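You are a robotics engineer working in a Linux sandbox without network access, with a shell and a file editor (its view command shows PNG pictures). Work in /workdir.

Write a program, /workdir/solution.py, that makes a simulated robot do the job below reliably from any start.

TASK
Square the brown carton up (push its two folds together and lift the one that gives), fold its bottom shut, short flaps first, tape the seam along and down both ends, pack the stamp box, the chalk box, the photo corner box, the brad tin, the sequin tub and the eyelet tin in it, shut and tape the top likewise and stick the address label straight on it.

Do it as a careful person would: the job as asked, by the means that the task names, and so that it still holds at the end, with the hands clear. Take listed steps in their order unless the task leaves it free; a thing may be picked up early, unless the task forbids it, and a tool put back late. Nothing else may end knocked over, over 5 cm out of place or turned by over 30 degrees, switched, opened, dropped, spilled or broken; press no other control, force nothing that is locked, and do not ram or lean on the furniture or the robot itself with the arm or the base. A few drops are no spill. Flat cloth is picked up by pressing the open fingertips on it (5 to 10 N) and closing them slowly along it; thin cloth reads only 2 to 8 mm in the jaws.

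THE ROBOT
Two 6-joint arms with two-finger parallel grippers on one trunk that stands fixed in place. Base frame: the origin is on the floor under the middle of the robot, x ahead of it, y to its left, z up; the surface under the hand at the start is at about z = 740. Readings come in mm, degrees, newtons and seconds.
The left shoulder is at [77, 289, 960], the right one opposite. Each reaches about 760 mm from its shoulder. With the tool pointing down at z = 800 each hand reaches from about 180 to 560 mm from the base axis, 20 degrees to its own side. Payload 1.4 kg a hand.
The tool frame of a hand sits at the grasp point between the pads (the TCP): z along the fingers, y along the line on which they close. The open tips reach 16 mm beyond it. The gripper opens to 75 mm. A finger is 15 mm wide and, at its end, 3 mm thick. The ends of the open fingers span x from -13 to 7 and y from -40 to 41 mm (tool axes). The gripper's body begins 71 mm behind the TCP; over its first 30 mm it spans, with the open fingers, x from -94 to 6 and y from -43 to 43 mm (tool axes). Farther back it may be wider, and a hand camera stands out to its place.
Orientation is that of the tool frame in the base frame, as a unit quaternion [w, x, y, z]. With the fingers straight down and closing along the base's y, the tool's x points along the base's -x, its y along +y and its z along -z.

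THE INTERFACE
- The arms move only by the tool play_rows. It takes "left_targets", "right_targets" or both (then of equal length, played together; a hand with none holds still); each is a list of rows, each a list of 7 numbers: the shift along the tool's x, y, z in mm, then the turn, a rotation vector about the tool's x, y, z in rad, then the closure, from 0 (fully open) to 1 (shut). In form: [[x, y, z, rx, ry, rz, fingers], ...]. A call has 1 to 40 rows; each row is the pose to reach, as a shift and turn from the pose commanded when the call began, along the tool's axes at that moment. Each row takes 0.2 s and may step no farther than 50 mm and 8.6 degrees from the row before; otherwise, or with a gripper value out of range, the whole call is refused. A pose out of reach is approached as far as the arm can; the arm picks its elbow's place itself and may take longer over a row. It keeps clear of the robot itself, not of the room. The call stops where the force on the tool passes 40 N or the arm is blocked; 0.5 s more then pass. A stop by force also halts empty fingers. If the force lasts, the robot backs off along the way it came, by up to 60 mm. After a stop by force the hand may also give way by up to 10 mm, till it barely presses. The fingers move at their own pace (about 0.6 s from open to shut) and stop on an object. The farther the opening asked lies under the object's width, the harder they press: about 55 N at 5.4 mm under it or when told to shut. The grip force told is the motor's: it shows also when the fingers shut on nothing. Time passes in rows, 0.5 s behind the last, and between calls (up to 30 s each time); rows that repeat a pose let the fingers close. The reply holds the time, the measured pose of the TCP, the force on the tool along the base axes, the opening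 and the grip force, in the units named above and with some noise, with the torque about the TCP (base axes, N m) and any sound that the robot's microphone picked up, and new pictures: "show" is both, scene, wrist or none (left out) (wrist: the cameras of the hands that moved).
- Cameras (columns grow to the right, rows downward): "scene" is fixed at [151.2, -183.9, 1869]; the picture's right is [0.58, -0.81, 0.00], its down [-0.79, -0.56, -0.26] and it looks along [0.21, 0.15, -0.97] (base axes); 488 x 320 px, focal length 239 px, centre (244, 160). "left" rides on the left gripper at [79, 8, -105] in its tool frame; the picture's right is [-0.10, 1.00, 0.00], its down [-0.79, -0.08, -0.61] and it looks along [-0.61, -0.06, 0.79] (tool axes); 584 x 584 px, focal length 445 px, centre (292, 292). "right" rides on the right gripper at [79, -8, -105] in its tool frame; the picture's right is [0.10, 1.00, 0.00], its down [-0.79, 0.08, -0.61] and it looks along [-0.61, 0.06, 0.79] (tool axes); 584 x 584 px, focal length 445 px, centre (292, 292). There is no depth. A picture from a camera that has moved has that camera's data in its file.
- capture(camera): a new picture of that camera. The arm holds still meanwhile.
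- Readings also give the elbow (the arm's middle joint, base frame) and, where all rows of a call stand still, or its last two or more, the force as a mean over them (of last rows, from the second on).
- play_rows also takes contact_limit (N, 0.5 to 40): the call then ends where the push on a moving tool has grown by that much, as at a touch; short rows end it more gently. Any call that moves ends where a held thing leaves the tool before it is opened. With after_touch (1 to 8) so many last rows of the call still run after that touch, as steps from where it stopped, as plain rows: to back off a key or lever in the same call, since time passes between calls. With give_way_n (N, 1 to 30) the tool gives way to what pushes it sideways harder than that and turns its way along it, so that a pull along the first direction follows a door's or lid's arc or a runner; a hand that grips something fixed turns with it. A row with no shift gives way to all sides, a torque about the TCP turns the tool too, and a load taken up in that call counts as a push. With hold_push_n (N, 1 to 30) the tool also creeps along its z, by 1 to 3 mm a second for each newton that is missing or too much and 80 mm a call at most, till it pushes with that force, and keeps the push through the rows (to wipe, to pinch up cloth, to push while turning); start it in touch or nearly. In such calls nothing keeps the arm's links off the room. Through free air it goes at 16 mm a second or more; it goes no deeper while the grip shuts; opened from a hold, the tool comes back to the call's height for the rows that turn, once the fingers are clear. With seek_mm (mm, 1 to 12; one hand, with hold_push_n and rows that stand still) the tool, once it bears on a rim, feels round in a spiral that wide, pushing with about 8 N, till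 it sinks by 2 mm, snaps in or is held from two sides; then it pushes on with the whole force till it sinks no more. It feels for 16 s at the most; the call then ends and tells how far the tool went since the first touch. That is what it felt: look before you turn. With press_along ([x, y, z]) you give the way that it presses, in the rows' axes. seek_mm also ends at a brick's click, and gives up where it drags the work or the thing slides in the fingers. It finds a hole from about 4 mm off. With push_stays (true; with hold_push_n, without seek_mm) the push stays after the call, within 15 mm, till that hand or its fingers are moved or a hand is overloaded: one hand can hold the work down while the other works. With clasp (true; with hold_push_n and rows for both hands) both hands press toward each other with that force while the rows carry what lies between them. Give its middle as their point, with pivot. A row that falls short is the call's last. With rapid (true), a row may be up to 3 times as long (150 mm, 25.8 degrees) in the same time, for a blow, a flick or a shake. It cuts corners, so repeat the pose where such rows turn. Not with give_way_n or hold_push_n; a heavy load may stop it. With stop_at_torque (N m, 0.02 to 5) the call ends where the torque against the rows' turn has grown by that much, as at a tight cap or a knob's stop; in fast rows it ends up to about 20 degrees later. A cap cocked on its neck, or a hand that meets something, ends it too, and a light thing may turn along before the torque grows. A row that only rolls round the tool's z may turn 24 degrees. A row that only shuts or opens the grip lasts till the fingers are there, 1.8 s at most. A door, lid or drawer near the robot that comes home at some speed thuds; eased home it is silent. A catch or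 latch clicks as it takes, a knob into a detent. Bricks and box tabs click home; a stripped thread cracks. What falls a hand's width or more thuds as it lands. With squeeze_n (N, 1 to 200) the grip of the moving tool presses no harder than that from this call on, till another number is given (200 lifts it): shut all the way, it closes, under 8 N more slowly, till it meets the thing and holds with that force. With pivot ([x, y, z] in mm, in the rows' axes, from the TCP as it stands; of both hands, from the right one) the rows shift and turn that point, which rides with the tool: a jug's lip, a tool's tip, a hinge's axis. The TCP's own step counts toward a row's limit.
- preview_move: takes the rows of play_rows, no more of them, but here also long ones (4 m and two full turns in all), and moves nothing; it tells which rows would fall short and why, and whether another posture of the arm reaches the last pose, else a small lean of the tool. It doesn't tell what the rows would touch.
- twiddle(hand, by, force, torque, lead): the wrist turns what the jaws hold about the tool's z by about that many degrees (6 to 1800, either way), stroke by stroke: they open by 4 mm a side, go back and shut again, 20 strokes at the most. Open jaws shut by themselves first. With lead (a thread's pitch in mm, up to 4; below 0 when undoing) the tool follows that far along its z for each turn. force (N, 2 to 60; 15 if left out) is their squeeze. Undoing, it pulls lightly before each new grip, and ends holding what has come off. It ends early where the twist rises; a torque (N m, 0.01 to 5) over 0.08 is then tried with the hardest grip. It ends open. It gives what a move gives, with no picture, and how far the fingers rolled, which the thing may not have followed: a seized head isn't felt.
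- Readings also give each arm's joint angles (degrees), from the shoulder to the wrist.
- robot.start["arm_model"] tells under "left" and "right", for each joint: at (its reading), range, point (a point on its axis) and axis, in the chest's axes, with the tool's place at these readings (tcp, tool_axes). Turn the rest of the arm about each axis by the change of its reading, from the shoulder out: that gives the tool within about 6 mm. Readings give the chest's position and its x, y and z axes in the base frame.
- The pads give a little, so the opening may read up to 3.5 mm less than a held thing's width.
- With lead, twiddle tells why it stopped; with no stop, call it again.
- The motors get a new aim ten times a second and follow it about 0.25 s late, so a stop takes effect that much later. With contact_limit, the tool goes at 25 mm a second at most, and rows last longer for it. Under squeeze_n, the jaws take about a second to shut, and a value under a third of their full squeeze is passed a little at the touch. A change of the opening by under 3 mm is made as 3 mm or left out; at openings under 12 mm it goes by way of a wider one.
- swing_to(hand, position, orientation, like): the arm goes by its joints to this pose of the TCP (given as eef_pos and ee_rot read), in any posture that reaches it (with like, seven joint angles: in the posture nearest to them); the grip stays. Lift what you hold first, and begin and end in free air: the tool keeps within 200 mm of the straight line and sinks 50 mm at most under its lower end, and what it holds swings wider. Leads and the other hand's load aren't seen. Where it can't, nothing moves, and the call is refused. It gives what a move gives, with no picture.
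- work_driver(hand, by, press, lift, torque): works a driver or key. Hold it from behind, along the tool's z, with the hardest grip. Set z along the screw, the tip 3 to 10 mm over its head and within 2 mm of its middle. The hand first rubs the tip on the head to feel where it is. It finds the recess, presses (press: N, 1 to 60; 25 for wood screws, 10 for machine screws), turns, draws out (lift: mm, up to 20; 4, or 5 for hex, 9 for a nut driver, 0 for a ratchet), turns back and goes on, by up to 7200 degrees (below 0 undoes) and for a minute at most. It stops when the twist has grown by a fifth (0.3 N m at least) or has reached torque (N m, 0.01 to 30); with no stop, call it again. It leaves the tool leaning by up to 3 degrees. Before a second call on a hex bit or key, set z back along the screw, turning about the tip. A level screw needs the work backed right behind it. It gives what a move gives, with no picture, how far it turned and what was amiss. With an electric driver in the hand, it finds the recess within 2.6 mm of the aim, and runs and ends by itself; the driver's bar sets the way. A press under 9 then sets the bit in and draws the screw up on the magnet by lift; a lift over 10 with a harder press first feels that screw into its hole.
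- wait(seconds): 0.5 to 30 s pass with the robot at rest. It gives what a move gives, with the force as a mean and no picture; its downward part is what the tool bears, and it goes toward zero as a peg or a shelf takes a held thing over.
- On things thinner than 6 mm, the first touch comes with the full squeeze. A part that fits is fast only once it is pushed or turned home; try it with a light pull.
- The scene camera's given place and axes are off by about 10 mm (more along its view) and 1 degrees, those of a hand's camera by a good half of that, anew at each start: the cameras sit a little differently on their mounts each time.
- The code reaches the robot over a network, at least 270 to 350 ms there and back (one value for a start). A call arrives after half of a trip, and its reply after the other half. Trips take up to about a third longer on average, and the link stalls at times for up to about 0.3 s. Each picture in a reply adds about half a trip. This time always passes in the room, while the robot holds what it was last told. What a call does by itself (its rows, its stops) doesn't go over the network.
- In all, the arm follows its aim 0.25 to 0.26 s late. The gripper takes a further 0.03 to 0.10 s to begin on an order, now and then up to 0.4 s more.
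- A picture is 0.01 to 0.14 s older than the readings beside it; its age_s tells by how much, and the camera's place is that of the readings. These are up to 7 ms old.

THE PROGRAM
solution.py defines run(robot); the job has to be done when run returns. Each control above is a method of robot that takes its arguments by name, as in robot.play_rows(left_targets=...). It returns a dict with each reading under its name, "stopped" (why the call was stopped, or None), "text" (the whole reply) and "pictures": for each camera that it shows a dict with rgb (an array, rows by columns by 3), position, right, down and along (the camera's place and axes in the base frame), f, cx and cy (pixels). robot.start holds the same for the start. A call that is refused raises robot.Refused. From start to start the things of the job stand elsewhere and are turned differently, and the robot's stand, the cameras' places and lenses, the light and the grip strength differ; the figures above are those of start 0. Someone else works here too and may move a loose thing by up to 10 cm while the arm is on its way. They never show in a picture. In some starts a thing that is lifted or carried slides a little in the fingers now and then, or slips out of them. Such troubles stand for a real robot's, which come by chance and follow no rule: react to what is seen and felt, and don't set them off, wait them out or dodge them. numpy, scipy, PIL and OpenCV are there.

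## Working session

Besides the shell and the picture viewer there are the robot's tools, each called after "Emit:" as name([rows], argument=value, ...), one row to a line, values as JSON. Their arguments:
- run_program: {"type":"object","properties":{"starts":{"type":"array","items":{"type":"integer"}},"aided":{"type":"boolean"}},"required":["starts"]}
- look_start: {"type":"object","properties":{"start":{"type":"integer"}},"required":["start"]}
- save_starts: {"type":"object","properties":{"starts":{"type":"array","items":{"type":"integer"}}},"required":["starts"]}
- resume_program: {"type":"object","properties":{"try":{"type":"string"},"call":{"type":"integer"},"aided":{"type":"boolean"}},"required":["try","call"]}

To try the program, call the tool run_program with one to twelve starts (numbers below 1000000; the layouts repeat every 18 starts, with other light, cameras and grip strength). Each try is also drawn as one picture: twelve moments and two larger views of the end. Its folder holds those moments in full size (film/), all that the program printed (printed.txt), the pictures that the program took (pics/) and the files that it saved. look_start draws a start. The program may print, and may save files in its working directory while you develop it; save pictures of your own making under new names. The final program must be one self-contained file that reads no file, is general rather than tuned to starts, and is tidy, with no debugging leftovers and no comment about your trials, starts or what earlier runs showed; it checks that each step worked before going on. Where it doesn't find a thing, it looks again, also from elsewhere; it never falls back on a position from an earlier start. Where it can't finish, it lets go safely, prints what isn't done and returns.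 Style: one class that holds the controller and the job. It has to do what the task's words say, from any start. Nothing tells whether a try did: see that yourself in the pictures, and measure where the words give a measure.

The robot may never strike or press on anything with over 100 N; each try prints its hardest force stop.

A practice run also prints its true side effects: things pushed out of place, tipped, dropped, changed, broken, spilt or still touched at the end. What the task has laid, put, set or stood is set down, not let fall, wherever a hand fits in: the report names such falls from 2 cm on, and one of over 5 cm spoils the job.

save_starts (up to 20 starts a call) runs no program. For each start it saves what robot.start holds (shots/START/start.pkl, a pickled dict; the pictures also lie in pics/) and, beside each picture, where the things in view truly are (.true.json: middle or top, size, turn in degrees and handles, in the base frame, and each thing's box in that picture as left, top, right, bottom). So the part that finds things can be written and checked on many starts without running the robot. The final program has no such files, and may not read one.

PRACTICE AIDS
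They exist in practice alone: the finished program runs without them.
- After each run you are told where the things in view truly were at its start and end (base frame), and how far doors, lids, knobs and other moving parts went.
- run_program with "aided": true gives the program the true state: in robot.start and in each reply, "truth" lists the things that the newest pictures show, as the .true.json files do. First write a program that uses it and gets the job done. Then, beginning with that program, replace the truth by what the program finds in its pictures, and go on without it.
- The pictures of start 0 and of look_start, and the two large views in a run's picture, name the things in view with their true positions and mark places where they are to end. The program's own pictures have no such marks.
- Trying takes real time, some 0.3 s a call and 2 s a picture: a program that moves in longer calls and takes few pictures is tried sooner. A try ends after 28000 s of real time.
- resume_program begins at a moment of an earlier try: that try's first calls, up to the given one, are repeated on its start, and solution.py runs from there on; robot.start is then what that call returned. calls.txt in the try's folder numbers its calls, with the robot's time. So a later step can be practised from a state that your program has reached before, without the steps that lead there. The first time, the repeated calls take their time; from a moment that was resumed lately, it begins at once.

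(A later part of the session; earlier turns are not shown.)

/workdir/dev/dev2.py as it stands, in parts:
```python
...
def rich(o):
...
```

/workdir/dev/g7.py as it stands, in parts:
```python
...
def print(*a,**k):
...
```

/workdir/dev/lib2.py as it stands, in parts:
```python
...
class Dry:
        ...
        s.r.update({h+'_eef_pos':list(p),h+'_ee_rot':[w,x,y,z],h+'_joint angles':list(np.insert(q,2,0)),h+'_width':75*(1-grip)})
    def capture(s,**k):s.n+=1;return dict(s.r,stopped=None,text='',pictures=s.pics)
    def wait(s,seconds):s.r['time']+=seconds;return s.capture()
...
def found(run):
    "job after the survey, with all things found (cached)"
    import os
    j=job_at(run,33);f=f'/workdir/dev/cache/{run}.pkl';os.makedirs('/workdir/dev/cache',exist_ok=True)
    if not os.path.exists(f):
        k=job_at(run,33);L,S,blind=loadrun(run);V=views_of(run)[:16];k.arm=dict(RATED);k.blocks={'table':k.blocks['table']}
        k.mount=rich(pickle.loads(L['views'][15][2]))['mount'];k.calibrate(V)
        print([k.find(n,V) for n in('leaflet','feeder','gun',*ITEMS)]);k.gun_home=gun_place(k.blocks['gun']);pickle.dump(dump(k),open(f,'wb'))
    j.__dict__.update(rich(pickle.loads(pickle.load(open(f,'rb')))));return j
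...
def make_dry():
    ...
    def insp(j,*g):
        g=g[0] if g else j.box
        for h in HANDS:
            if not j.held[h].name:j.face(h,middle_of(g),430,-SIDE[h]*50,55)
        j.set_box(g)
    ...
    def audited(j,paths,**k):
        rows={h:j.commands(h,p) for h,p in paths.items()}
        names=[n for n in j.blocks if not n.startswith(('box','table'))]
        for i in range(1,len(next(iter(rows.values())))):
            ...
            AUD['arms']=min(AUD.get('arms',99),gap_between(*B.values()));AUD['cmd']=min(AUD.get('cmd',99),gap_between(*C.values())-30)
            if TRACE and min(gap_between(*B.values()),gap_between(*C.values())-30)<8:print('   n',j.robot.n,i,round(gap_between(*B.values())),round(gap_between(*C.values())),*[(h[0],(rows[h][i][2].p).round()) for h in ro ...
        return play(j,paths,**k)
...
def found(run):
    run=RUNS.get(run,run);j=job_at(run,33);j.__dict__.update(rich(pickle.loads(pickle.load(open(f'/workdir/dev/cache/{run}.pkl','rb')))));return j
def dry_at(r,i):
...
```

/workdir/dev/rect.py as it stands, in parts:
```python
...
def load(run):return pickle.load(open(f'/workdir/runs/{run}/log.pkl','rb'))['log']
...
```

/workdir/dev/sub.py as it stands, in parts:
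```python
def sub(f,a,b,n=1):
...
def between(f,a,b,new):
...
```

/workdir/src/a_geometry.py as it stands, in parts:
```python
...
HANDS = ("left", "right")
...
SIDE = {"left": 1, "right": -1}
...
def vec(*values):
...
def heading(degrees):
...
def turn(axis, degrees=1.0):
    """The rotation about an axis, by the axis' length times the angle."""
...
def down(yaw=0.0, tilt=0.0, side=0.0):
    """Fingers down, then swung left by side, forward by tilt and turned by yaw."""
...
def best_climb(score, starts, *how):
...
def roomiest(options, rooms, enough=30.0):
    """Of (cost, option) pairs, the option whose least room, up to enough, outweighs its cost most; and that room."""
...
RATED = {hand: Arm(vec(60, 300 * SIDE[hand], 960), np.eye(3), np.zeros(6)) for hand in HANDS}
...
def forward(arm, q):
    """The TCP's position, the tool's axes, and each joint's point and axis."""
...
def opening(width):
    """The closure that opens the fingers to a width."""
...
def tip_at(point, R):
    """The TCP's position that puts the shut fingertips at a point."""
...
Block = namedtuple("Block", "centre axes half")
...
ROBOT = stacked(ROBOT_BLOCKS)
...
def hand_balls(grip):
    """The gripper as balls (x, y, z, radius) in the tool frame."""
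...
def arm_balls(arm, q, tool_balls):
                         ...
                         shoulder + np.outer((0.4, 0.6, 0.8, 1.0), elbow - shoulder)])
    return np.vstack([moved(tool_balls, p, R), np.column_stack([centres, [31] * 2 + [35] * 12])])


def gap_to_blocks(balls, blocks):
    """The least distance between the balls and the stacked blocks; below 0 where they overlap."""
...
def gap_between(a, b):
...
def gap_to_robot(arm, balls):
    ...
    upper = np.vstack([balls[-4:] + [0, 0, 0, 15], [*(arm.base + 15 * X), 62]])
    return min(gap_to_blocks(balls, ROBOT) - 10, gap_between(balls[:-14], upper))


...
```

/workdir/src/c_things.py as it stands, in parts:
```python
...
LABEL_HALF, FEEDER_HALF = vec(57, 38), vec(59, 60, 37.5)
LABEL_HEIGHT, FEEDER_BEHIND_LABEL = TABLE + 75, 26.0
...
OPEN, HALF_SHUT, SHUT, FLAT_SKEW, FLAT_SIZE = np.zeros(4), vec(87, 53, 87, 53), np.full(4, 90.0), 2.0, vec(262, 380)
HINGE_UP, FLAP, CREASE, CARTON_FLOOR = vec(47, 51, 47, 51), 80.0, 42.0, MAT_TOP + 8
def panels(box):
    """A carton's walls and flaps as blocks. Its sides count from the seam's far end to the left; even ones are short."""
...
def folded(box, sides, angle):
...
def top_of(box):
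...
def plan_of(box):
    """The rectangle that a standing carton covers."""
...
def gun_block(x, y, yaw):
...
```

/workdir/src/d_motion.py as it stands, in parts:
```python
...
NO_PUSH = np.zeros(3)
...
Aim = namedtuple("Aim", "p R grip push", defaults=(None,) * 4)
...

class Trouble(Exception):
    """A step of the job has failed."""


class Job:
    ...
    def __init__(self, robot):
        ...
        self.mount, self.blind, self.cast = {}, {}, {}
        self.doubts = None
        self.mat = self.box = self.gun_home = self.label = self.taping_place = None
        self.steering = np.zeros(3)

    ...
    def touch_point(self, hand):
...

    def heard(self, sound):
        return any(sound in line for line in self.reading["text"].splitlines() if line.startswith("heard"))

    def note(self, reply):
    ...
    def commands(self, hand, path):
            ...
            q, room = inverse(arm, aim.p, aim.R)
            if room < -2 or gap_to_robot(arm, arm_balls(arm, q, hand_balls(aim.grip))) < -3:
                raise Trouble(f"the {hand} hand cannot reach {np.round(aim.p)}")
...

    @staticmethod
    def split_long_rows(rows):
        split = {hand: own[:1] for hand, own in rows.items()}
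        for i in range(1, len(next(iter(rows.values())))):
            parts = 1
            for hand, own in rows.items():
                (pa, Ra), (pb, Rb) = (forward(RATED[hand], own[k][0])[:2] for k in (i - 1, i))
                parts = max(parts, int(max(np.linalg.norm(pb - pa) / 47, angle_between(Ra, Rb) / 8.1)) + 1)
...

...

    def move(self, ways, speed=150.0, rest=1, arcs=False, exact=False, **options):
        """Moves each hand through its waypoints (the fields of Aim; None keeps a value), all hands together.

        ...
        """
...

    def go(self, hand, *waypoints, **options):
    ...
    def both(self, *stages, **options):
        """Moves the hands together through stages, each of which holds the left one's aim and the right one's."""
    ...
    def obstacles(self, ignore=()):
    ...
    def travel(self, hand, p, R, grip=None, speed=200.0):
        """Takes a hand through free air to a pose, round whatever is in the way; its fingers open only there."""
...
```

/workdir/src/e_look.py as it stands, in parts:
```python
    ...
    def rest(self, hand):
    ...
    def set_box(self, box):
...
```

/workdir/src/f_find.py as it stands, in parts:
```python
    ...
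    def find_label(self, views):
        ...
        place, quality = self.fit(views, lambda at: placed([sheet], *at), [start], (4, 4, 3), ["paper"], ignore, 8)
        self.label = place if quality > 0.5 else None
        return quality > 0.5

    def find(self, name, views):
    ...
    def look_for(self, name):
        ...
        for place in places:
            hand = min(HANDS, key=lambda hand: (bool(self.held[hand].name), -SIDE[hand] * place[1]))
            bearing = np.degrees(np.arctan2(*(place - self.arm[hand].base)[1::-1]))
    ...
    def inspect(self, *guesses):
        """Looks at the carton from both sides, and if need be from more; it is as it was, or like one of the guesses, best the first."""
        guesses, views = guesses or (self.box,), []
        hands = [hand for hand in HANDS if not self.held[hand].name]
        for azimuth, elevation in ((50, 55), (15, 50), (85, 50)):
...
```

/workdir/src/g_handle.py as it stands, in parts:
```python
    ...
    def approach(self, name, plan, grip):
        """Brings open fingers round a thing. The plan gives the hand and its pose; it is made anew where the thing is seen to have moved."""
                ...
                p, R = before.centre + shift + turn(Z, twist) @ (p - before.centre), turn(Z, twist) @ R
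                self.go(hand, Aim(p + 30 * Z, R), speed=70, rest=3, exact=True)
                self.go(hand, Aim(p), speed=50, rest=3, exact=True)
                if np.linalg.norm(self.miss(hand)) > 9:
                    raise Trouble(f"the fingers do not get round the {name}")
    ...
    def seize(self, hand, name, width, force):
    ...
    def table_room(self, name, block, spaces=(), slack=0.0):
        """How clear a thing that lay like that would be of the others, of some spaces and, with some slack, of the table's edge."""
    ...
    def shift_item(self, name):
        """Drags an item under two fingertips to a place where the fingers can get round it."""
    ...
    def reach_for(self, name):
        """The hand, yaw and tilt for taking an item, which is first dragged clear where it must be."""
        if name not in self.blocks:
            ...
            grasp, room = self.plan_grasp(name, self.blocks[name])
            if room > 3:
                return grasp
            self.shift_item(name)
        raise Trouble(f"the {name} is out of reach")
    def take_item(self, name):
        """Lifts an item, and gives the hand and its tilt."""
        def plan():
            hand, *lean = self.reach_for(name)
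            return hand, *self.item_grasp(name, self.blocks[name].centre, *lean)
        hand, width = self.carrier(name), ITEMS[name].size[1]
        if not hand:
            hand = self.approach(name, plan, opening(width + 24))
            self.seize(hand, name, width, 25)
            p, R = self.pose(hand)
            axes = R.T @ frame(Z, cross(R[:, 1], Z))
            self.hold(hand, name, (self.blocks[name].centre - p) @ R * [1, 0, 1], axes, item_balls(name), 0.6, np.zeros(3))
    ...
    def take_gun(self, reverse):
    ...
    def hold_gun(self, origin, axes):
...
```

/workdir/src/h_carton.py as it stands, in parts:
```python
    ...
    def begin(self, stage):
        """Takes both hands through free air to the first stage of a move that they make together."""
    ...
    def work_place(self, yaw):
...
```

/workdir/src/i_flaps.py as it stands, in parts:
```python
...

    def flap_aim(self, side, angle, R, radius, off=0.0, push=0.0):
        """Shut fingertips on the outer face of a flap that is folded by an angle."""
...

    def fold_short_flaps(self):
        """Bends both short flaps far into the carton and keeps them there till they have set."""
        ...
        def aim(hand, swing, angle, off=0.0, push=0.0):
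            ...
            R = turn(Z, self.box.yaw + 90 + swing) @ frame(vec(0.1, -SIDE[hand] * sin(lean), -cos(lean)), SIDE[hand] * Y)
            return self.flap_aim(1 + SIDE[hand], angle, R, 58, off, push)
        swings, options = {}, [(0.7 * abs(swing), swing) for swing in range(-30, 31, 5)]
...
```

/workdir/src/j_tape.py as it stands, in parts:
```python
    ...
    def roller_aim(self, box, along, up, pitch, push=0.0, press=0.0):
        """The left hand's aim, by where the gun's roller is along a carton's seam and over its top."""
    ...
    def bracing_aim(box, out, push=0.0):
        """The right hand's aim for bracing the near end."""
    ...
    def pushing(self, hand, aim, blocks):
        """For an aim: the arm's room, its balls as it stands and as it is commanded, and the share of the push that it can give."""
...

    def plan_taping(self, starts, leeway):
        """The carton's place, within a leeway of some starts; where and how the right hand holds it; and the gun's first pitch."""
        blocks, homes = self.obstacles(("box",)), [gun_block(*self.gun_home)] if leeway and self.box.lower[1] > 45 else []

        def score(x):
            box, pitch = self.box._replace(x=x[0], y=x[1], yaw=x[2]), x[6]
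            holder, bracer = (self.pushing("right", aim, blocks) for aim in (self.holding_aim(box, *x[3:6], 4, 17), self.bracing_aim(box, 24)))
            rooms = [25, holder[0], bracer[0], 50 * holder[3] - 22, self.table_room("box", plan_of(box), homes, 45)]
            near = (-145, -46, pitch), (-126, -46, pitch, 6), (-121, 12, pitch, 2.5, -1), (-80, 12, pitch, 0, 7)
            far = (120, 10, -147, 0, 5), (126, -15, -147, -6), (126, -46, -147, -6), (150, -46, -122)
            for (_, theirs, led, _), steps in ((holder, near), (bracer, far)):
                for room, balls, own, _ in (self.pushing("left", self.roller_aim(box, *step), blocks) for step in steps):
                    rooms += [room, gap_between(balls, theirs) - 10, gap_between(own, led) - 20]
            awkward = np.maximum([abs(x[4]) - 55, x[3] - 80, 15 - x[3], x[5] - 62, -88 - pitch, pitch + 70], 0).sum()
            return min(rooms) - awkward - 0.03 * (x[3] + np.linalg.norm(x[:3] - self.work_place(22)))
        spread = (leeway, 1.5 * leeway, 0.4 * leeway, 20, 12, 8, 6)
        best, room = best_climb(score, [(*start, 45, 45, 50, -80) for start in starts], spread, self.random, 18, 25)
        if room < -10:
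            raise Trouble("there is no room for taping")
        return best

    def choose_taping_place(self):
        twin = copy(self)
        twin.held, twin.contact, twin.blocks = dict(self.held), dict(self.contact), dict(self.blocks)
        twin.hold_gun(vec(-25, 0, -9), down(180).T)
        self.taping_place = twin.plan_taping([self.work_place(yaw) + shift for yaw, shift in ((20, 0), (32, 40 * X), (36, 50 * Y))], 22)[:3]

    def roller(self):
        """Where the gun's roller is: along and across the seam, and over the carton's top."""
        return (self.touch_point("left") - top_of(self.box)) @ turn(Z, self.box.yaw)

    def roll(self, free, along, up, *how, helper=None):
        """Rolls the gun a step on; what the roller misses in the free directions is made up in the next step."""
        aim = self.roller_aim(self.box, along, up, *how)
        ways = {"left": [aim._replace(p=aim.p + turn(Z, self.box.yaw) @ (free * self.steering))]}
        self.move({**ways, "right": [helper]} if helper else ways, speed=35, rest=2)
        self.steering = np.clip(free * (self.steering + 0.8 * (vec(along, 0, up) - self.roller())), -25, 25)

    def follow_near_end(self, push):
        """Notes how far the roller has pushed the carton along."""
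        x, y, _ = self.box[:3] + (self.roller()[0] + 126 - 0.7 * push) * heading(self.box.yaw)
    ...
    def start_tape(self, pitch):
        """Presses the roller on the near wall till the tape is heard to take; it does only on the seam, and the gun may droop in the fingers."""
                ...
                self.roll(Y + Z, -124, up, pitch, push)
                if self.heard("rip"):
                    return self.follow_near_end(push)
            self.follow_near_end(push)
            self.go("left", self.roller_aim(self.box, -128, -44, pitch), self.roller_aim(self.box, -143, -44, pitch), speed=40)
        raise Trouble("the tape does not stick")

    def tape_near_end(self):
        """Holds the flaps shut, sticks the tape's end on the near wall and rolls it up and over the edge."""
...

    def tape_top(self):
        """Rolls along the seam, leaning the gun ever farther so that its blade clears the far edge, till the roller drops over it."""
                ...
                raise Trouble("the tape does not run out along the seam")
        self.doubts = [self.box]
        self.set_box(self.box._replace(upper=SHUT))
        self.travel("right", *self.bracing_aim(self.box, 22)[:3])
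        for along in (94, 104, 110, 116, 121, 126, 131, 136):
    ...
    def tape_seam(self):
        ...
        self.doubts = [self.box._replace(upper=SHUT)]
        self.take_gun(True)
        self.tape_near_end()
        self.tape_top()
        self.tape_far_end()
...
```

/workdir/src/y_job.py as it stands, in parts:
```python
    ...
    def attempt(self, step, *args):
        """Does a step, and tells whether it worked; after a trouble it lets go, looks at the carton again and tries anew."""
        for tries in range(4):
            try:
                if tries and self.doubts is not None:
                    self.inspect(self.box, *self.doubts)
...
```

```bash
cd /workdir; sed -n 1,140p src/e_look.py; grep -n "feeder" src/l_label.py
```

```text
    # ------------------------------------------------------------------- sight

    def snap(self, hand):
        picture = self.note(self.robot.capture(camera=hand))["pictures"][hand]
        if hand not in self.mount:
            p, R = self.read_pose(hand)
            axes = np.column_stack([picture["right"], picture["down"], picture["along"]])
            self.mount[hand] = (np.array(picture["position"]) - p) @ R, R.T @ axes
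        lens = picture["f"], picture["cx"], picture["cy"]
        return View(hand, self.links(hand), np.asarray(picture["rgb"]), lens, self.body(OTHER[hand]), {})

    def camera(self, view):
        p, R = forward(self.arm[view.hand], view.q)[:2]
        offset, axes = self.mount[view.hand]
        return p + R @ offset, R @ axes

    def face(self, hand, target, distance, azimuth, elevation):
        """Points a hand's camera at a target, as nearly from the wished direction as the room allows."""
        room, offset = self.room(hand, 0.0), self.mount[hand][0]

        def pose(x):
            ray = turn(Z, x[0]) @ vec(cos(x[1]), 0, -sin(x[1]))
            R = turn(ray, x[3]) @ down(x[0], 61 - x[1])
            return target - x[2] * ray - R @ offset, R

        def score(x):
            return min(room(*pose(x)), 35) - 0.3 * np.hypot(x[0] - azimuth, x[1] - elevation) - 0.05 * np.hypot(x[2] - distance, x[3])
        best = climb(score, (azimuth, elevation, distance, 0), (20, 15, 30, 30), self.random, 15)[0]
        self.travel(hand, *pose(best), 0.0)

    def look(self, hand, *sight):
        self.face(hand, *sight)
        return self.snap(hand)

    def mask(self, view, colours):
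        """The pixels of a view that have one of the colours."""
        if not view.masks:
            red, blue, bright = tints(view.rgb)
            red, blue = red - self.cast[view.hand][0], blue - self.cast[view.hand][1]
            strength, direction = np.hypot(red, blue), np.degrees(np.arctan2(blue, red))
            for name, (least, most, way, tolerance) in COLOURS.items():
                view.masks[name] = (strength > least) & (strength < most) & (np.abs(wrap(direction - way)) < tolerance) & (bright > 25)
            lit = np.percentile(bright[~self.blind[view.hand]], 75)
            view.masks["paper"] = (strength < 9) & (bright > 0.68 * lit)
            view.masks["slate"] = (strength < 14) & (bright < 0.48 * lit)
            view.masks["glare"] = view.rgb.min(axis=2) > 247
        return np.any([view.masks[name] for name in colours], axis=0)

    def redness_at(self, view, points, normals):
        """The red tint at some points of surfaces; nan where the view does not show them."""
        eye, axes = self.camera(view)
        (f, cx, cy), seen = view.lens, (points - eye) @ axes
        where = (seen[:, :2] / seen[:, 2:] * f + [cx - 0.5, cy - 0.5]).T[::-1]
        red = np.where(self.blind[view.hand], np.nan, tints(view.rgb)[0])
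        rays = (points - eye) / np.linalg.norm(seen, axis=1)[:, None]
        shown = ((rays * normals).sum(axis=1) < -0.2) & self.unhidden(view, rays, ("box", "leaflet", "gun", "feeder", *ITEMS)) & (seen[:, 2] > 0)
        return np.where(shown, ndimage.map_coordinates(red, where, order=0, cval=np.nan), np.nan)

    def unhidden(self, view, rays, ignore):
        """Which rays of a view meet neither the robot nor a known thing other than those to ignore."""
        eye = self.camera(view)[0]
        blocks = [b for name, b in self.blocks.items() if not name.startswith(ignore + ("table", "wall"))] + ROBOT_BLOCKS[:1]
        balls = view.other[:, :3] - eye
        distance = np.linalg.norm(balls, axis=1)
        past_arm = rays @ balls.T < np.sqrt(np.maximum(distance ** 2 - (view.other[:, 3] + 8) ** 2, 0))
        return (outside(rays, eye, [corners(block) for block in blocks]) > 0.004) & (past_arm.all(axis=1) | ("arm" in ignore))

    def footprint(self, views, colours, height, ignore):
        """Where the pixels of some colours lie if they are at a height, and the area that each stands for."""
        points, areas = [], []
        for view in views:
            eye, axes = self.camera(view)
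            pixels = np.argwhere((self.mask(view, colours) & ~self.blind[view.hand])[::3, ::3])[:, ::-1] * 3.0
            rays = rays_of(view, pixels) @ axes.T
            rays = rays[(rays[:, 2] < -0.3) & self.unhidden(view, rays, ignore)]
            distance = (height - eye[2]) / rays[:, 2]
            points.append((eye + rays * distance[:, None])[:, :2])
            areas.append((3 * distance / view.lens[0]) ** 2)
        return np.vstack(points), np.concatenate(areas)

    def spot(self, views, colours, height, size, ignore):
        """The place on the table where the views show most of some colours within a patch of that size."""
        points, areas = self.footprint(views, colours, height, ignore)
        cells = np.arange(self.mat[0] - EDGE_BEFORE_MAT - 10, 850, 8.0), np.arange(self.mat[1] - WALL_BESIDE_MAT, 900, 8.0)
        votes = ndimage.gaussian_filter(np.histogram2d(*points.T, cells, weights=areas)[0], size / 24, mode="constant")
        return vec(*(edges[i] + 4 for edges, i in zip(cells, np.unravel_index(np.argmax(votes), votes.shape))))

    def evidence(self, view, parts, leeway, colours, ignore):
        """Rays round some parts with how much each speaks for the thing, and rays along the border of its colours.

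        Paper is judged only against the table, since the room behind it is white too.
        """
        eye, axes = self.camera(view)
        mask = ndimage.binary_opening(ndimage.binary_closing(self.mask(view, colours), iterations=2))
        grid = np.argwhere(~self.blind[view.hand][::3, ::3])[:, ::-1] * 3
        slack = leeway / np.linalg.norm(np.vstack(parts).mean(axis=0) - eye)

        def nearby(pixels):
            rays = rays_of(view, pixels) @ axes.T
            keep = outside(rays, eye, [np.vstack(parts)]) < slack
            if "paper" in colours:
                keep &= rays[:, 2] * (self.mat[0] + EDGE_BEYOND_MAT - eye[0]) < rays[:, 0] * (TABLE - eye[2])
            keep[keep] = self.unhidden(view, rays[keep], ignore)
            return pixels[keep], rays[keep]
        pixels, rays = nearby(grid)
        some = self.random.permutation(len(rays))[:2000]
        u, v = pixels[some].T
        bare = self.mask(view, [name for name in ("wood", "mat") if name not in colours])
        votes = np.where(mask[v, u], 1, np.where(bare[v, u], -1, np.where(self.mask(view, ["glare"])[v, u], 0, -0.2)))
        edge = nearby(border(view.rgb, mask, ~self.blind[view.hand], 1500, self.random))[1][:300]
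        return eye, rays[some], votes * np.sqrt(len(rays) / max(len(some), 1)), edge

    def fit(self, views, shape, starts, spread, colours, ignore, leeway=25.0):
        """Fits the outline of a shape, a function from parameters to convex parts, to the views.

        Gives the parameters, and how well the outline and the colours agree, from 0 to 1.
        """
        seen = [self.evidence(view, shape(starts[0]), leeway + 2 * spread[0], colours, ignore) for view in views]
        seen = sorted(seen, key=lambda sight: -np.maximum(sight[2], 0).sum())[:5]

        def overlap(x):
            parts, strangeness = shape(x), (((x - np.array(starts)) / spread) ** 2).sum(axis=1).min()
            return sum(votes @ np.clip(0.5 - 100 * outside(rays, eye, parts), 0, 1) for eye, rays, votes, _ in seen) - strangeness

        def misses(x):
            parts = shape(x)
            return np.concatenate([445 * outside(edge, eye, parts) for eye, _, _, edge in seen])
        best = best_climb(overlap, starts, spread, self.random, 4 + 2 * len(spread), 25)[0]
        best = settle(misses, best, np.array(spread) / 10, (4, 3, 2, 1.5, 1.5))
        beyond = np.concatenate([outside(rays, eye, shape(best)) * np.linalg.norm(shape(best)[0][0] - eye) for eye, rays, _, _ in seen])
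        votes = np.concatenate([sight[2] for sight in seen])
        right, wrong = votes[(votes > 0) & (beyond < 1)], votes[np.where(votes > 0, (beyond > 1) & (beyond < leeway), beyond < -1)]
        return best, right.sum() / (right.sum() + np.abs(wrong).sum() + 20)

    # ------------------------------------------------------------- calibration

    def survey(self):
        """Views of the whole table from postures that turn every joint, with the hands high above it."""
        self.blocks["unknown near"] = Block(vec(500, 0, 800), np.eye(3), vec(400, 900, 60))
21:        room, over_box = self.room("right", 0.4, ("feeder",), True), self.room("right", 1.0, ("box",), True)
43:        """Peels the label off the feeder, drapes it along a flap and lets it go while the left hand holds its other end down."""
50:            self.search("feeder")
```

```bash
cd /workdir/dev; sed -n 140,219p ../src/e_look.py | grep -n -A14 "def rest\|def set_box"; cat ../src/l_label.py | sed -n 15,89p
```

```text
16:    def rest(self, hand):
17-        place = vec(260, SIDE[hand] * 340, 965)
18-        if not self.held[hand].name and np.linalg.norm(self.aim[hand].p - place) > 15:
19-            self.travel(hand, place, down(0, -5))
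20-
21-    def meet_camera(self, hand, views):
22-        """Learns a camera's colour cast and what its gripper hides; gives the rays to the open fingertips."""
23-        red, blue, bright = np.array([tints(view.rgb) for view in views]).transpose(1, 0, 2, 3)
24-        green = (red < -35) & (blue < -5) & (bright > 50)
25-        if green.sum() < 5000:
26-            raise Trouble("the cutting mat is not in sight")
27-        self.cast[hand] = vec(np.median(red[green]), np.median(blue[green])) - MAT_TINT
28-        peak = np.sort(bright, axis=0)[-2]
29-        patches = ndimage.label(ndimage.binary_opening(peak < 0.56 * np.median(peak[:200])))[0]
30-        gripper = np.isin(patches, patches[-60:][patches[-60:] > 0])
--
78:    def set_box(self, box):
79-        self.box = box
80-        self.blocks.update(panels(box))
    def laying_aims(self, across, swing, roll):
        middle, yaw = top_of(self.box) + across * heading(self.box.yaw + 90), self.box.yaw
        return lambda along, up, grip=1.0: self.label_aim(middle + along * heading(yaw) + up * Z, yaw, 30, swing, roll, grip)

    def plan_label(self):
        """The pitch for taking the label, the flap to lay it on, and the hand's swing and roll for both."""
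        room, over_box = self.room("right", 0.4, ("feeder",), True), self.room("right", 1.0, ("box",), True)

        def rooms(option):
            pitch, across, *hold = option
            peel, lay = self.peeling_aims(pitch, *hold), self.laying_aims(across, *hold)
            yield from (room(*peel(*step)) for step in ((-5, 0), (-45, 0), (-65, 100)))
            yield from (over_box(*lay(*step)) for step in ((-35, 110), (-40, 7), (-100, 30)))
        options = product(range(20, 61, 5), (-35, 35), range(-45, 46, 5), (-1, 1))
        option, room = roomiest([(0.3 * abs(way[0] - 25) + 0.25 * abs(way[2]) + 0.03 * way[1], way) for way in options], rooms, 20)
        if room < 0:
            raise Trouble("the label is out of reach")
        return option

    def find_laid_label(self):
        """The label's place on the carton's top, or None."""
        top, sheet = top_of(self.box), cuboid(*np.outer(LABEL_HALF, (-1, 1)), (0,))
        starts = [(*(top + across * heading(self.box.yaw + 90))[:2], self.box.yaw) for across in (-35, 35)]
        views = [self.look("left", top, 300, -50, 65)]
        place, quality = self.fit(views, lambda at: placed([sheet], *at, top[2]), starts, (15, 15, 8), ["paper"], ("box",), 60)
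        return place if quality > 0.5 else None

    def lay_label(self):
        """Peels the label off the feeder, drapes it along a flap and lets it go while the left hand holds its other end down."""
        self.set_box(facing(self.box, 20))
        self.rest("right")
        if self.find_laid_label() is not None:
            return
        self.rest("left")
        if not self.carrier("label"):
            self.search("feeder")
        pitch, across, *hold = self.plan_label()
        peel, lay = self.peeling_aims(pitch, *hold), self.laying_aims(across, *hold)
        if not self.carrier("label"):
            self.travel("right", *peel(-45, 0, 0.4)[:3])
            self.go("right", peel(-28, 0, 0.4), speed=60, rest=3, exact=True)
            self.go("right", peel(-5, 0, 0.4), speed=40, rest=3, exact=True)
            self.grip("right", 1.0, squeeze_n=200)
            self.go("right", peel(-15, 15), peel(-42, 50), peel(-65, 100), speed=30, rest=3)
            axes = self.aim["right"].R.T @ turn(Z, self.label[2]) @ turn(Y, pitch)
            self.hold("right", "label", FINGERTIP, axes, LABEL_BALLS, 0.0, np.zeros(3))
        self.travel("right", *lay(-35, 110)[:3])
        self.held["right"] = NOTHING
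        self.go("right", lay(-30, 75), speed=50, rest=3, exact=True)
        self.go("right", lay(-26, 55), lay(-33, 35), lay(-39, 18), lay(-40, 7), speed=40, rest=2)
        self.dab(top_of(self.box) + turn(Z, self.box.yaw) @ vec(35, across, 0))
        self.go("right", lay(-40, 9, 0.85), rest=4)
        self.go("right", lay(-60, 8, 0.85), lay(-80, 10, 0.85), lay(-100, 30, 0.85), speed=30, rest=2)
        self.rest("right")
        self.go("left", Aim(push=NO_PUSH), Aim(self.aim["left"].p + 40 * Z), speed=100)

    def dab(self, point):
        """Presses the left fingertips on a point of the carton's top."""
        room = self.room("left", 0.8, ("box",))
        aim = lambda lean, up, press=0.0: Aim(tip_at(point + up * Z, down(*lean)), down(*lean), 0.8, -press * Z)
        options = [(0.1 * abs(yaw + 40) + 0.2 * abs(tilt - 30), (yaw, tilt)) for yaw in range(-100, 41, 10) for tilt in range(0, 56, 5)]
        lean = roomiest(options, lambda lean: (room(*aim(lean, up)) for up in (0, 30)), 45)[0]
        self.travel("left", *aim(lean, 30)[:3])
        self.go("left", aim(lean, 4), aim(lean, 0, 5), speed=50, rest=3, exact=True)

    def stick_label(self):
        self.lay_label()
        place = self.find_laid_label()
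        if place is None:
            raise Trouble("the label is not on the carton")
        for point in placed([cuboid((42, 0, -42), (-20, 20), (0,))], *place, top_of(self.box)[2])[0]:
            self.dab(point)
            self.go("left", Aim(push=NO_PUSH), Aim(self.aim["left"].p + 35 * Z), speed=100)
        if abs(wrap(place[2] - self.box.yaw, 180)) > 6:
            print("The label is not straight.")
```

```bash
cd /workdir/dev; python3 - <<'E'
from sub import *
sub('a_geometry.py',"[31] * 2 + [35] * 12]","[31, 31, 35] + [48] * 4 + [35] * 7]")
sub('a_geometry.py',"gap_to_blocks(balls, ROBOT) - 10","gap_to_blocks(balls, ROBOT) - 18")
sub('f_find.py','''        self.label = place if quality > 0.5 else None
''','''        self.label = place if quality > 0.5 else None
        self.blocks["feeder label"] = Block(vec(*place[:2], LABEL_HEIGHT), turn(Z, place[2]), vec(*LABEL_HALF, 0) + 4)
''')
sub('f_find.py','''hands = [hand for hand in HANDS if not self.held[hand].name]''','''hands = [hand for hand in HANDS if not self.busy(hand)]''')
sub('f_find.py','''key=lambda hand: (bool(self.held[hand].name), -SIDE[hand] * place[1]))''','''key=lambda hand: (self.busy(hand), -SIDE[hand] * place[1]))''')
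sub('e_look.py','''if not self.held[hand].name and np.linalg''','''if not self.busy(hand) and np.linalg''')
sub('d_motion.py','''    def heard(self, sound):''','''    def busy(self, hand):
        return bool(self.held[hand].name or self.aim[hand].push.any())

    def heard(self, sound):''')
sub('d_motion.py','''    def move(self, ways''','''    def affirm(self, hand):
        """Tells a free hand its command outright; rows only add to it, and a stop leaves it a little in doubt."""
        p, R = forward(RATED[hand], self.command[hand])[:2]
        with suppress(self.robot.Refused):
            self.note(self.robot.swing_to(hand=hand, position=list(p), orientation=list(np.roll(Rotation.from_matrix(R).as_quat(), 1)),
                                          like=self.reading[hand + "_joint angles"]))

    def move(self, ways''')
sub('d_motion.py',"        self.doubts = None\n","        self.doubts, self.tries = None, 0\n")
sub('y_job.py','''        for tries in range(4):
            try:
                if tries and self.doubts is not None:''','''        for self.tries in range(5):
            try:
                for hand in HANDS:
                    self.affirm(hand)
                if self.tries and self.doubts is not None:''')
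sub('g_handle.py','''                self.go(hand, Aim(p + 30 * Z, R), speed=70, rest=3, exact=True)
                self.go(hand, Aim(p), speed=50, rest=3, exact=True)
''','''                for up in (45, 25, 0):
                    self.go(hand, Aim(p + up * Z, R), speed=55, rest=3, exact=True)
''')
sub('g_handle.py','''        def plan():
            hand, *lean''','''        def plan():
            hand, *lean''')
sub('g_handle.py','''        if not hand:
            hand = self.approach(name, plan''','''        if not hand:
            if self.tries > 1 and self.balked == name:
                self.shift_item(name)
            self.balked = name
            hand = self.approach(name, plan''')
sub('g_handle.py','''            self.seize(hand, name, width, 25)
''','''            self.seize(hand, name, width, 25)
            self.balked = None
''')
sub('d_motion.py',"self.label = self.taping_place = None","self.label = self.taping_place = self.balked = None")
# taping
between('j_tape.py','    def plan_taping','    def roller(self)','''    def plan_taping(self, starts, leeway):
        """The carton's place, within a leeway of some starts; where and how the right hand holds it; and the gun's first pitch."""
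        blocks, homes = self.obstacles(("box",)), [gun_block(*self.gun_home)] if leeway and self.box.lower[1] > 45 else []
        armed = copy(self)
        armed.held, armed.contact, armed.blocks = dict(self.held), dict(self.contact), {}
        armed.hold_gun(vec(-25, 0, -9), down(180).T)

        def score(x):
            box, pitch = self.box._replace(x=x[0], y=x[1], yaw=x[2]), x[6]
            holder, bracer = (self.pushing("right", aim, blocks) for aim in (self.holding_aim(box, *x[3:6], 90, 17), self.bracing_aim(box, 24)))
            rooms = [25, holder[0], bracer[0], 50 * holder[3] - 22, self.table_room("box", plan_of(box), homes, 45)]
            near = (-145, -46, pitch), (-126, -46, pitch, 6), (-121, 12, pitch, 2.5, -1), (-80, 12, pitch, 0, 7)
            far = (120, 10, -147, 0, 5), (126, -15, -147, -6), (126, -46, -147, -6), (150, -46, -122)
            for right, steps in ((holder, near), (bracer, far)):
                rooms += [self.room_beside(armed.pushing("left", armed.roller_aim(box, *step), blocks), right) for step in steps]
            awkward = np.maximum([abs(x[4]) - 55, x[3] - 80, 15 - x[3], x[5] - 62, -88 - pitch, pitch + 70], 0).sum()
            return min(rooms) - awkward - 0.03 * (x[3] + np.linalg.norm(x[:3] - self.work_place(22)))
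        spread = (leeway, 1.5 * leeway, 0.4 * leeway, 20, 12, 8, 6)
        best, room = best_climb(score, [(*start, 45, 45, 50, -80) for start in starts], spread, self.random, 18, 25)
        if room < -10:
            raise Trouble("there is no room for taping")
        return best

    def choose_taping_place(self):
        self.taping_place = self.plan_taping([self.work_place(yaw) + shift for yaw, shift in ((20, 0), (32, 40 * X), (36, 50 * Y))], 22)[:3]

    def hold_flaps(self, *hold):
        """Presses both long flaps shut, the left one ahead, and leaves the right hand on them, which also holds the carton still."""
        holder, blocks = partial(self.holding_aim, self.box, *hold), self.obstacles(("box",))

        def presser(lean, angle, push=0.0, off=0.0):
            aim = flap_aim(self.box, 1, angle, down(self.box.yaw + lean[0], lean[1], -35), 58, off, push)
            return aim._replace(p=aim.p + lean[2] * heading(self.box.yaw))
        steps = [((47, 0, 25), (47, 0, 25)), ((49,), (49,)), ((72, 3), (60, 3)), ((92, 5), (76, 5)), ((92, 5), (90, 9)), ((90,), (90, 17)), ((80, 0, 60), (90, 17))]
        theirs = [self.pushing("right", holder(*step), blocks) for _, step in steps]
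        options = [(0.2 * (abs(yaw) + abs(tilt - 25)), (yaw, tilt, along)) for yaw in range(-45, 46, 15) for tilt in range(-5, 56, 10) for along in (-80, -40, 0)]
        lean = roomiest(options, lambda lean: (self.room_beside(self.pushing("left", presser(lean, *step), blocks), right)
                                               for (step, _), right in zip(steps, theirs)))[0]
        stages = [(presser(lean, *left), holder(*right)) for left, right in steps]
        self.begin(stages[0])
        self.both(stages[1], speed=50, rest=2, exact=True)
        self.both(*stages[2:5], speed=40, rest=3)
        self.both(*stages[5:], speed=60, rest=3)
        self.inspect(self.box._replace(upper=SHUT))
        _, across, up = (self.touch_point("right") - top_of(self.box)) @ turn(Z, self.box.yaw)
        if abs(across) > 13 or up > 9:
            raise Trouble("the flaps are not held down")

''')
between('j_tape.py','    @staticmethod\n    def holding_aim','    @staticmethod\n    def bracing_aim','''    @staticmethod
    def holding_aim(box, along, yaw, tilt, angle, push=0.0, off=0.0):
        """The right hand's aim, by the fold of the long flap under its outer finger; once that is shut, its fingers straddle the seam."""
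        aim = flap_aim(box, 3, angle, down(box.yaw + yaw, tilt), 66, off + 2, push)
        return aim._replace(p=aim.p + turn(Z, box.yaw) @ vec(along, 16, 0), grip=0.4)

''')
sub('j_tape.py','''    def plan_taping''','''    @staticmethod
    def room_beside(own, other):
        """The room of one pushing arm beside another."""
        return min(own[0], gap_between(own[1], other[1]) - 10, gap_between(own[2], other[2]) - 20)

    def plan_taping''')
sub('j_tape.py','''                if self.heard("rip"):
                    return self.follow_near_end(push)
''','''                if self.heard("rip"):
                    self.follow_near_end(push)
                    return push
''')
between('j_tape.py','    def tape_near_end','    def tape_top','''    def tape_near_end(self, pitch):
        """Sticks the tape's end on the near wall and rolls it up and over the edge; then the right hand lets the flaps go."""
        self.travel("left", *self.roller_aim(self.box, -145, -44, pitch)[:3])
        push = max(5.5, self.start_tape(pitch))
        for up in (-32, -18, -6):
            self.roll(Y, -123, up, pitch, push)
        if self.roller()[2] < -6:
            self.follow_near_end(push)
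        for up in (4, 10, 16, 22):
            self.roll(Y, -121, up, pitch, 2.5)
            if self.roller()[0] > -116 and self.roller()[2] > 4:
                break
        self.roll(Y, -111, 14, pitch, 3, 2.5)
        self.roll(Y, -100, 12, pitch, 1.5, 5, helper=Aim(push=-12 * Z))
        if self.roller()[0] < -114:
            raise Trouble("the roller does not get over the edge")
        self.roll(X + Y, -80, 12, pitch, 0, 7, helper=Aim(push=-8 * Z))
        self.go("right", Aim(push=-5 * Z), *[Aim(self.aim["right"].p + up * Z, push=NO_PUSH) for up in (6, 106)], speed=60, rest=3)
        self.rest("right")

''')
sub('j_tape.py','''        self.doubts = [self.box]
        self.set_box(self.box._replace(upper=SHUT))
        self.travel("right"''','''        self.travel("right"''')
sub('j_tape.py','''        self.take_gun(True)
        self.tape_near_end()
''','''        *hold, pitch = self.plan_taping([self.box[:3]], 0)[3:]
        self.hold_flaps(*hold)
        self.doubts = [self.box._replace(upper=HALF_SHUT)]
        self.take_gun(True)
        self.tape_near_end(pitch)
''')
between('i_flaps.py','    def flap_aim','    def fold_short_flaps','')
sub('i_flaps.py','self.flap_aim(','flap_aim(self.box, ',2)
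sub('d_motion.py','''class Trouble(Exception):''','''def flap_aim(box, side, angle, R, radius, off=0.0, push=0.0):
    """Shut fingertips on the outer face of a carton's upper flap that is folded by an angle."""
    flap = panels(folded(box, [side], angle))[f"box upper {side}"]
    return Aim(tip_at(flap.centre + flap.axes @ vec(4 + off, 0, radius - FLAP / 2), R), R, 1.0, -push * flap.axes[:, 0])


class Trouble(Exception):''')
sub('../dev/lib2.py','    def capture(s,**k)','    def swing_to(s,**k):return s.capture()\n    def capture(s,**k)')
sub('../dev/lib2.py','            if not j.held[h].name:j.face','            if not j.busy(h):j.face')
E
cat sub.py; cat t2.py
```

```text
def sub(f,a,b,n=1):
    f='/workdir/src/'+f;s=open(f).read();assert s.count(a)==n,(f,a,s.count(a));open(f,'w').write(s.replace(a,b))
def between(f,a,b,new):
    f='/workdir/src/'+f;s=open(f).read();i=s.index(a);k=s.index(b,i) if b else len(s);open(f,'w').write(s[:i]+new+s[k:])
exec(open('lib2.py').read())
J=[(r,found(int(r))) for r in sys.argv[3:]];make_dry();a,b=int(sys.argv[1]),int(sys.argv[2])
Job.pinch.__globals__['DRY']=1;_w=Job.width;Job.width=lambda j,h:max(_w(j,h),3)
def srch(j,n):pass
Job.search=srch;Job.heard=lambda j,s:True
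_pt=Job.plan_taping
def pt(j,s,l):
    _c=climb;R=[]
    def c(*a):r=_c(*a);R.append(r[1]);return r
    globals()['climb']=c
    try:x=_pt(j,s,l)
    finally:globals()['climb']=_c
    if 1:NOTE.append(f'tape{x.round()} r{max(R):.0f}'.replace('.','').replace('  ',' '))
    return x
Job.plan_taping=pt
for nm in('shift_item','set_aside'):
    def w(f,nm=nm):
        def g(j,n):NOTE.append(nm[:5]+':'+n[:2]);return f(j,n)
        return g
    setattr(Job,nm,w(getattr(Job,nm)))
_pl=Job.plan_label
def pl(j):o=_pl(j);NOTE.append(f'label{o}');return o
Job.plan_label=pl
for r,j in J:
    NOTE=[];t0=time.time()
    for i,(tag,f,*args) in enumerate(j.steps()+[('gun',j.tidy_up)]):
        if i==0:continue
        fn=f'cache/dry{r}_{i}.pkl'
        if i<a:continue
        if i==a and a>1:
            st,rd,cmd,q=pickle.load(open(fn,'rb'));j.__dict__.update(rich(pickle.loads(st)));j.reading=rd;j.robot.r=dict(rd);j.robot.cmd=cmd;j.robot.q=q
        pickle.dump((dump(j),{k:v for k,v in j.reading.items() if k not in('pictures','arm_model')},j.robot.cmd,j.robot.q),open(fn,'wb'))
        if i>b:break
        AUD.clear()
        try:f(*args);e=''
        except Trouble as x:e=' TROUBLE '+str(x)
        low={k[:5]:round(v) for k,v in AUD.items() if v<(1 if k=='joint' else 4 if k in ITEMS or k in('gun','feeder') else 8) and not(args and k==args[0]) and not(k=='gun' and 'gun' in f.__name__+tag or k=='gun' and 'tap' in tag) and not(k=='feeder' and 'label' in tag)}
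        if low or e:NOTE.append(f"<{i} {f.__name__[:12]} {low or ''}{e}>".replace("'",''))
        if e:break
    print(r,*NOTE,f"{j.reading['time']:.0f}s cpu{time.time()-t0:.0f}",flush=True)
```

```bash
cd /workdir/dev; python3 - <<'E'
from sub import *
sub('g_handle.py','''            if self.tries > 1 and self.balked == name:
                self.shift_item(name)
            self.balked = name
            hand = self.approach(name, plan, opening(width + 24))
            self.seize(hand, name, width, 25)
            self.balked = None
''','''            self.grasps += 1
            hand = self.approach(name, plan, opening(width + 24))
            self.seize(hand, name, width, 25)
            self.grasps = 0
''')
sub('g_handle.py','''which is first dragged clear where it must be."""''','''which is first dragged clear where it must be or where two grasps have failed."""''')
sub('g_handle.py','''            if room > 3:
                return grasp
''','''            if room > 3 and self.grasps < 3:
                return grasp
            self.grasps = 0
''')
sub('d_motion.py',"self.label = self.taping_place = self.balked = None","self.label = self.taping_place = None")
sub('d_motion.py',"        self.doubts, self.tries = None, 0\n","        self.doubts, self.grasps = None, 0\n")
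sub('y_job.py','for self.tries in','for tries in');sub('y_job.py','if self.tries and','if tries and')
s=open('lib2.py').read()
s=s.replace("j.__dict__.update(rich(pickle.loads(pickle.load(open(f'/workdir/dev/cache/{run}.pkl','rb')))));return j","j.__dict__.update(rich(pickle.loads(pickle.load(open(f'/workdir/dev/cache/{run}.pkl','rb')))));j.blocks['feeder label']=Block(vec(*j.label[:2],LABEL_HEIGHT),turn(Z,j.label[2]),vec(*LABEL_HALF,0)+4);return j")
open('lib2.py','w').write(s)
E
export OMP_NUM_THREADS=1; (python3 t2.py 1 26 0 1 2 3 4 5 6 7 8 > /tmp/d1.txt 2>&1 &); python3 t2.py 1 26 9 10 11 12 13 14 > /tmp/d2.txt 2>&1; cat /tmp/d1.txt /tmp/d2.txt | cut -c1-420
```

```text
Still running in the background as job /tmp/bash_jobs.1000/b72610c6e5f5 (pid 15992).
```

```bash
sleep 200; cat /tmp/d1.txt /tmp/d2.txt | cut -c1-420
```

```text
0 set_a:st set_a:ch set_a:ph tape[389  9 28 19 55 55 -84] r17 tape[389  9 28 15 55 52 -85] r17 <12 tape_seam {cmd: 1}> <15 pack {robot: 7}> <16 pack {stamp: 3}> set_a:se tape[412 84 39 15 55 57 -85] r8 tape[412 84 39 15 55 60 -85] r8 <24 tape_seam {cmd: -4}> label(35, -35, -35, 1) <25 stick_label {feede: -7}> 1560s cpu93
1 <1 park_gun  TROUBLE the left hand cannot reach [268. 254. 786.]> 85s cpu0
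2 set_a:ch set_a:ph tape[400 10 27 28 56 56 -80] r16 <10 fold_short_f {cmd: 1}> <11 fold_long_fl {cmd: -4}> tape[400 10 27 25 56 57 -80] r16 <12 tape_seam {cmd: -2}> shift:st set_a:st <15 pack {robot: 7}> tape[417 82 35 17 55 58 -83] r8 <22 fold_short_f {cmd: 4}> <23 fold_long_fl {cmd: -7}> tape[417 82 35 15 54 59 -84] r8 <24 tape_seam {cmd: -12}> label(30, -35, -30, 1) <25 stick_label {robot: 5, wall: 6, feede: -7}>
3 set_a:ch shift:ch tape[395 11 27 36 55 48 -81] r17 <10 fold_short_f {cmd: 5}> <11 fold_long_fl {cmd: 6}> tape[395 11 27 36 55 48 -81] r17 <12 tape_seam {cmd: -7}> <15 pack {feede: -4}> set_a:br tape[404 102 37 17 55 60 -88] r7 <22 fold_short_f {cmd: 5}> <23 fold_long_fl {cmd: 3}> tape[404 102 37 15 55 61 -88] r7 <24 tape_seam {cmd: -8} TROUBLE the left hand cannot reach [152. 378. 940.]> 1277s cpu93
4 set_a:ch set_a:ph set_a:se tape[397  9 25 21 55 45 -83] r20 <10 fold_short_f {cmd: 7}> <11 fold_long_fl {cmd: -7}> tape[397  9 25 20 55 46 -83] r20 <12 tape_seam {cmd: -2}> <16 pack {stamp: 4}> tape[430 10 33 23 55 60 -81] r14 <23 fold_long_fl {cmd: -6}> tape[430 10 33 22 55 60 -81] r14 <24 tape_seam {cmd: -7}> label(25, -35, 0, -1) <25 stick_label {feede: -7, cmd: 8}> 1502s cpu116
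5 set_a:ph set_a:ey tape[397 13 25 18 55 48 -82] r17 <11 fold_long_fl {cmd: 3}> tape[397 13 25 16 55 49 -82] r17 <12 tape_seam {cmd: -2}> <16 pack {stamp: 4}> set_a:se tape[432 16 27 16 55 55 -86] r11 <23 fold_long_fl {cmd: 4}> tape[432 16 27 15 55 57 -86] r11 <24 tape_seam {cmd: -10}> label(25, -35, 0, -1) <25 stick_label {feede: -7}> 1495s cpu113
6 set_a:ph tape[401 15 26 19 54 54 -80] r15 <10 fold_short_f {cmd: -5}> <11 fold_long_fl {cmd: -9}> tape[401 15 26 31 56 49 -81] r16 <12 tape_seam {cmd: -2}> <16 pack {stamp: 4}> tape[441 -2 27 26 55 61 -80] r11 <22 fold_short_f {cmd: 0}> <23 fold_long_fl {cmd: -8}> tape[441 -2 27 27 55 61 -80] r11 <24 tape_seam {cmd: -23}> label(25, -35, 0, -1) <25 stick_label {feede: -7, cmd: 4}> 1431s cpu91
7 set_a:st set_a:ch set_a:ph tape[397 11 24 17 55 56 -81] r15 <10 fold_short_f {cmd: -8}> <11 fold_long_fl {cmd: -10}> tape[397 11 24 16 55 56 -81] r15 <12 tape_seam {cmd: -13}> set_a:st <15 pack {photo: 3}> tape[437 31 29 26 55 58 -78] r8 <22 fold_short_f {cmd: -9}> <23 fold_long_fl {cmd: -8}> tape[437 31 29 27 56 55 -79] r9 <24 tape_seam {cmd: -22}> label(25, -35, 0, -1) <25 stick_label {feede: -7, cmd: -4}> 1512s 
8 set_a:st tape[398  9 26 17 55 50 -82] r17 <10 fold_short_f {cmd: 4}> <11 fold_long_fl {cmd: -7}> tape[398  9 26 15 55 53 -82] r17 <12 tape_seam {cmd: -21}> shift:ph tape[434  3 30 30 55 62 -83] r13 <22 fold_short_f {cmd: 7}> <23 fold_long_fl {cmd: -7}> tape[434  3 30 31 55 58 -83] r13 <24 tape_seam {cmd: -2}> label(25, -35, 0, -1) <25 stick_label {feede: -7}> 1459s cpu92
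9 set_a:ph <4 clear_away {feede: 6}> tape[398 12 24 18 55 56 -81] r15 <10 fold_short_f {cmd: -6}> <11 fold_long_fl {cmd: -6}> tape[398 12 24 17 54 56 -81] r15 <12 tape_seam {cmd: -14}> <16 pack {stamp: 4}> tape[413 81 36 64 55 57 -82] r4 <22 fold_short_f {cmd: -3}> <23 fold_long_fl {cmd: -13}> tape[413 81 36 16 55 62 -81] r2 <24 tape_seam {robot: 6, cmd: -16}> label(25, -35, 0, -1) <25 stick_label {feede: -7, cmd: 5}
10 set_a:st set_a:ch tape[397 12 24 19 55 45 -82] r17 <10 fold_short_f {cmd: 6}> <11 fold_long_fl {cmd: 0}> tape[397 12 24 15 55 48 -83] r17 <12 tape_seam {cmd: -5}> set_a:ph <17 pack {chalk: 3}> tape[430 35 31 19 55 53 -82] r11 <22 fold_short_f {cmd: 8}> <23 fold_long_fl {cmd: 0}> tape[430 35 31 16 55 58 -82] r11 <24 tape_seam {cmd: -16}> label(25, -35, 0, -1) <25 stick_label {feede: -7, cmd: 7}> 1500s cpu91
11 tape[400 10 25 42 55 47 -81] r16 <10 fold_short_f {cmd: 0}> <11 fold_long_fl {cmd: -2}> tape[400 10 25 18 56 55 -81] r16 <12 tape_seam {cmd: -8}> shift:st set_a:st <16 pack {stamp: 3}> tape[418 65 34 21 55 62 -84] r8 <22 fold_short_f {cmd: 3}> <23 fold_long_fl {cmd: -5}> tape[418 65 34 18 55 62 -84] r8 <24 tape_seam {cmd: -11}> label(30, -35, 0, 1) <25 stick_label {feede: -6, cmd: 5}> 1454s cpu91
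12 set_a:se <6 clear_away {feede: 4}> tape[397 13 26 19 54 57 -81] r15 <10 fold_short_f {cmd: -5}> <11 fold_long_fl {cmd: -7}> tape[397 13 26 19 55 57 -81] r15 <12 tape_seam {cmd: -16}> tape[430 24 27 22 52 61 -88] r11 <22 fold_short_f {cmd: 0}> <23 fold_long_fl {cmd: -7}> tape[430 24 27 15 55 57 -88] r11 <24 tape_seam {cmd: -17}> label(25, -35, 0, -1) <25 stick_label {feede: -7, cmd: 4}> 1446s cpu111
13 set_a:st set_a:ch set_a:se tape[415 25 26 20 56 47 -77] r15 <10 fold_short_f {cmd: -4}> <11 fold_long_fl {cmd: -9}> tape[415 25 26 19 55 47 -77] r16 <12 tape_seam {cmd: -13}> tape[432 26 31 38 55 61 -80] r11 <22 fold_short_f {cmd: -1}> <23 fold_long_fl {cmd: -9}> tape[432 26 31 35 55 62 -79] r11 <24 tape_seam {cmd: -22}> label(25, -35, 0, 1) <25 stick_label {feede: -7, cmd: 7}> 1496s cpu117
14 set_a:ch shift:ch set_a:ph tape[443 26 31 21 54 60 -70] r12 <10 fold_short_f {cmd: 0}> <11 fold_long_fl {cmd: -6}> tape[443 26 31 19 55 60 -70] r12 <12 tape_seam {cmd: -4}> <16 pack {stamp: 3}> set_a:se <19 pack {feede: 3}> tape[443 12 28 17 54 56 -78] r12 <22 fold_short_f {cmd: 3}> <23 fold_long_fl {cmd: -6}> tape[443 12 28 15 55 57 -78] r13 <24 tape_seam {cmd: -18}> label(25, -35, 0, -1) <25 stick_label {feede: 
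```

```bash
cd /workdir/dev; python3 - <<'E'
from sub import *
sub('d_motion.py',"hand_balls(aim.grip))) < -3:","hand_balls(aim.grip))) < -11:")
s=open('lib2.py').read()
a=s.index("            if TRACE and");b=s.index("\n",a)
s=s[:a]+"""            if TRACE and gap_between(*C.values())-30<TRACE[0]:
                D=cdist(C['left'][:,:3],C['right'][:,:3])-C['left'][:,3:]-C['right'][:,3];import inspect
                k=([f.function for f in inspect.stack()[1:7] if f.function not in('move','go','both','play','<module>')][:2],j.robot.n)
                TRACE.append((k,round(D.min()),[int(x) for x in np.unravel_index(D.argmin(),D.shape)],round(gap_between(*B.values()))))"""+s[b:]
open('lib2.py','w').write(s)
s=open('t2.py').read()
s=s.replace("for r,j in J:\n","import os\nif os.environ.get('TR'):TRACE.append(float(os.environ['TR']))\nfor r,j in J:\n")
s+="""    for k in {str(t[0]) for t in TRACE[1:]}:print('    ',k,min([t[1:] for t in TRACE[1:] if str(t[0])==k]))
    del TRACE[1:]
"""
open('t2.py','w').write(s)
E
export OMP_NUM_THREADS=1; (TR=-5 python3 t2.py 24 24 6 7 13 3 > /tmp/d1.txt 2>&1 &);  TR=-5 python3 t2.py 11 12 8 12 7 > /tmp/d2.txt 2>&1; sleep 15; cat /tmp/d1.txt /tmp/d2.txt | cut -c1-200
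```

```text
Traceback (most recent call last):
  File "/workdir/dev/t2.py", line 37, in <module>
    try:f(*args);e=''
        ~^^^^^^^
  File "ALL", line 1903, in tape_seam
  File "ALL", line 1791, in hold_flaps
  File "ALL", line 770, in both
  File "ALL", line 763, in move
  File "<string>", line 100, in audited
TypeError: __main__.play() argument after ** must be a mapping, not tuple
Traceback (most recent call last):
  File "/workdir/dev/t2.py", line 37, in <module>
    try:f(*args);e=''
        ~^^^^^^^
  File "ALL", line 1706, in fold_long_flaps
  File "ALL", line 770, in both
  File "ALL", line 763, in move
  File "<string>", line 100, in audited
TypeError: __main__.play() argument after ** must be a mapping, not tuple
```

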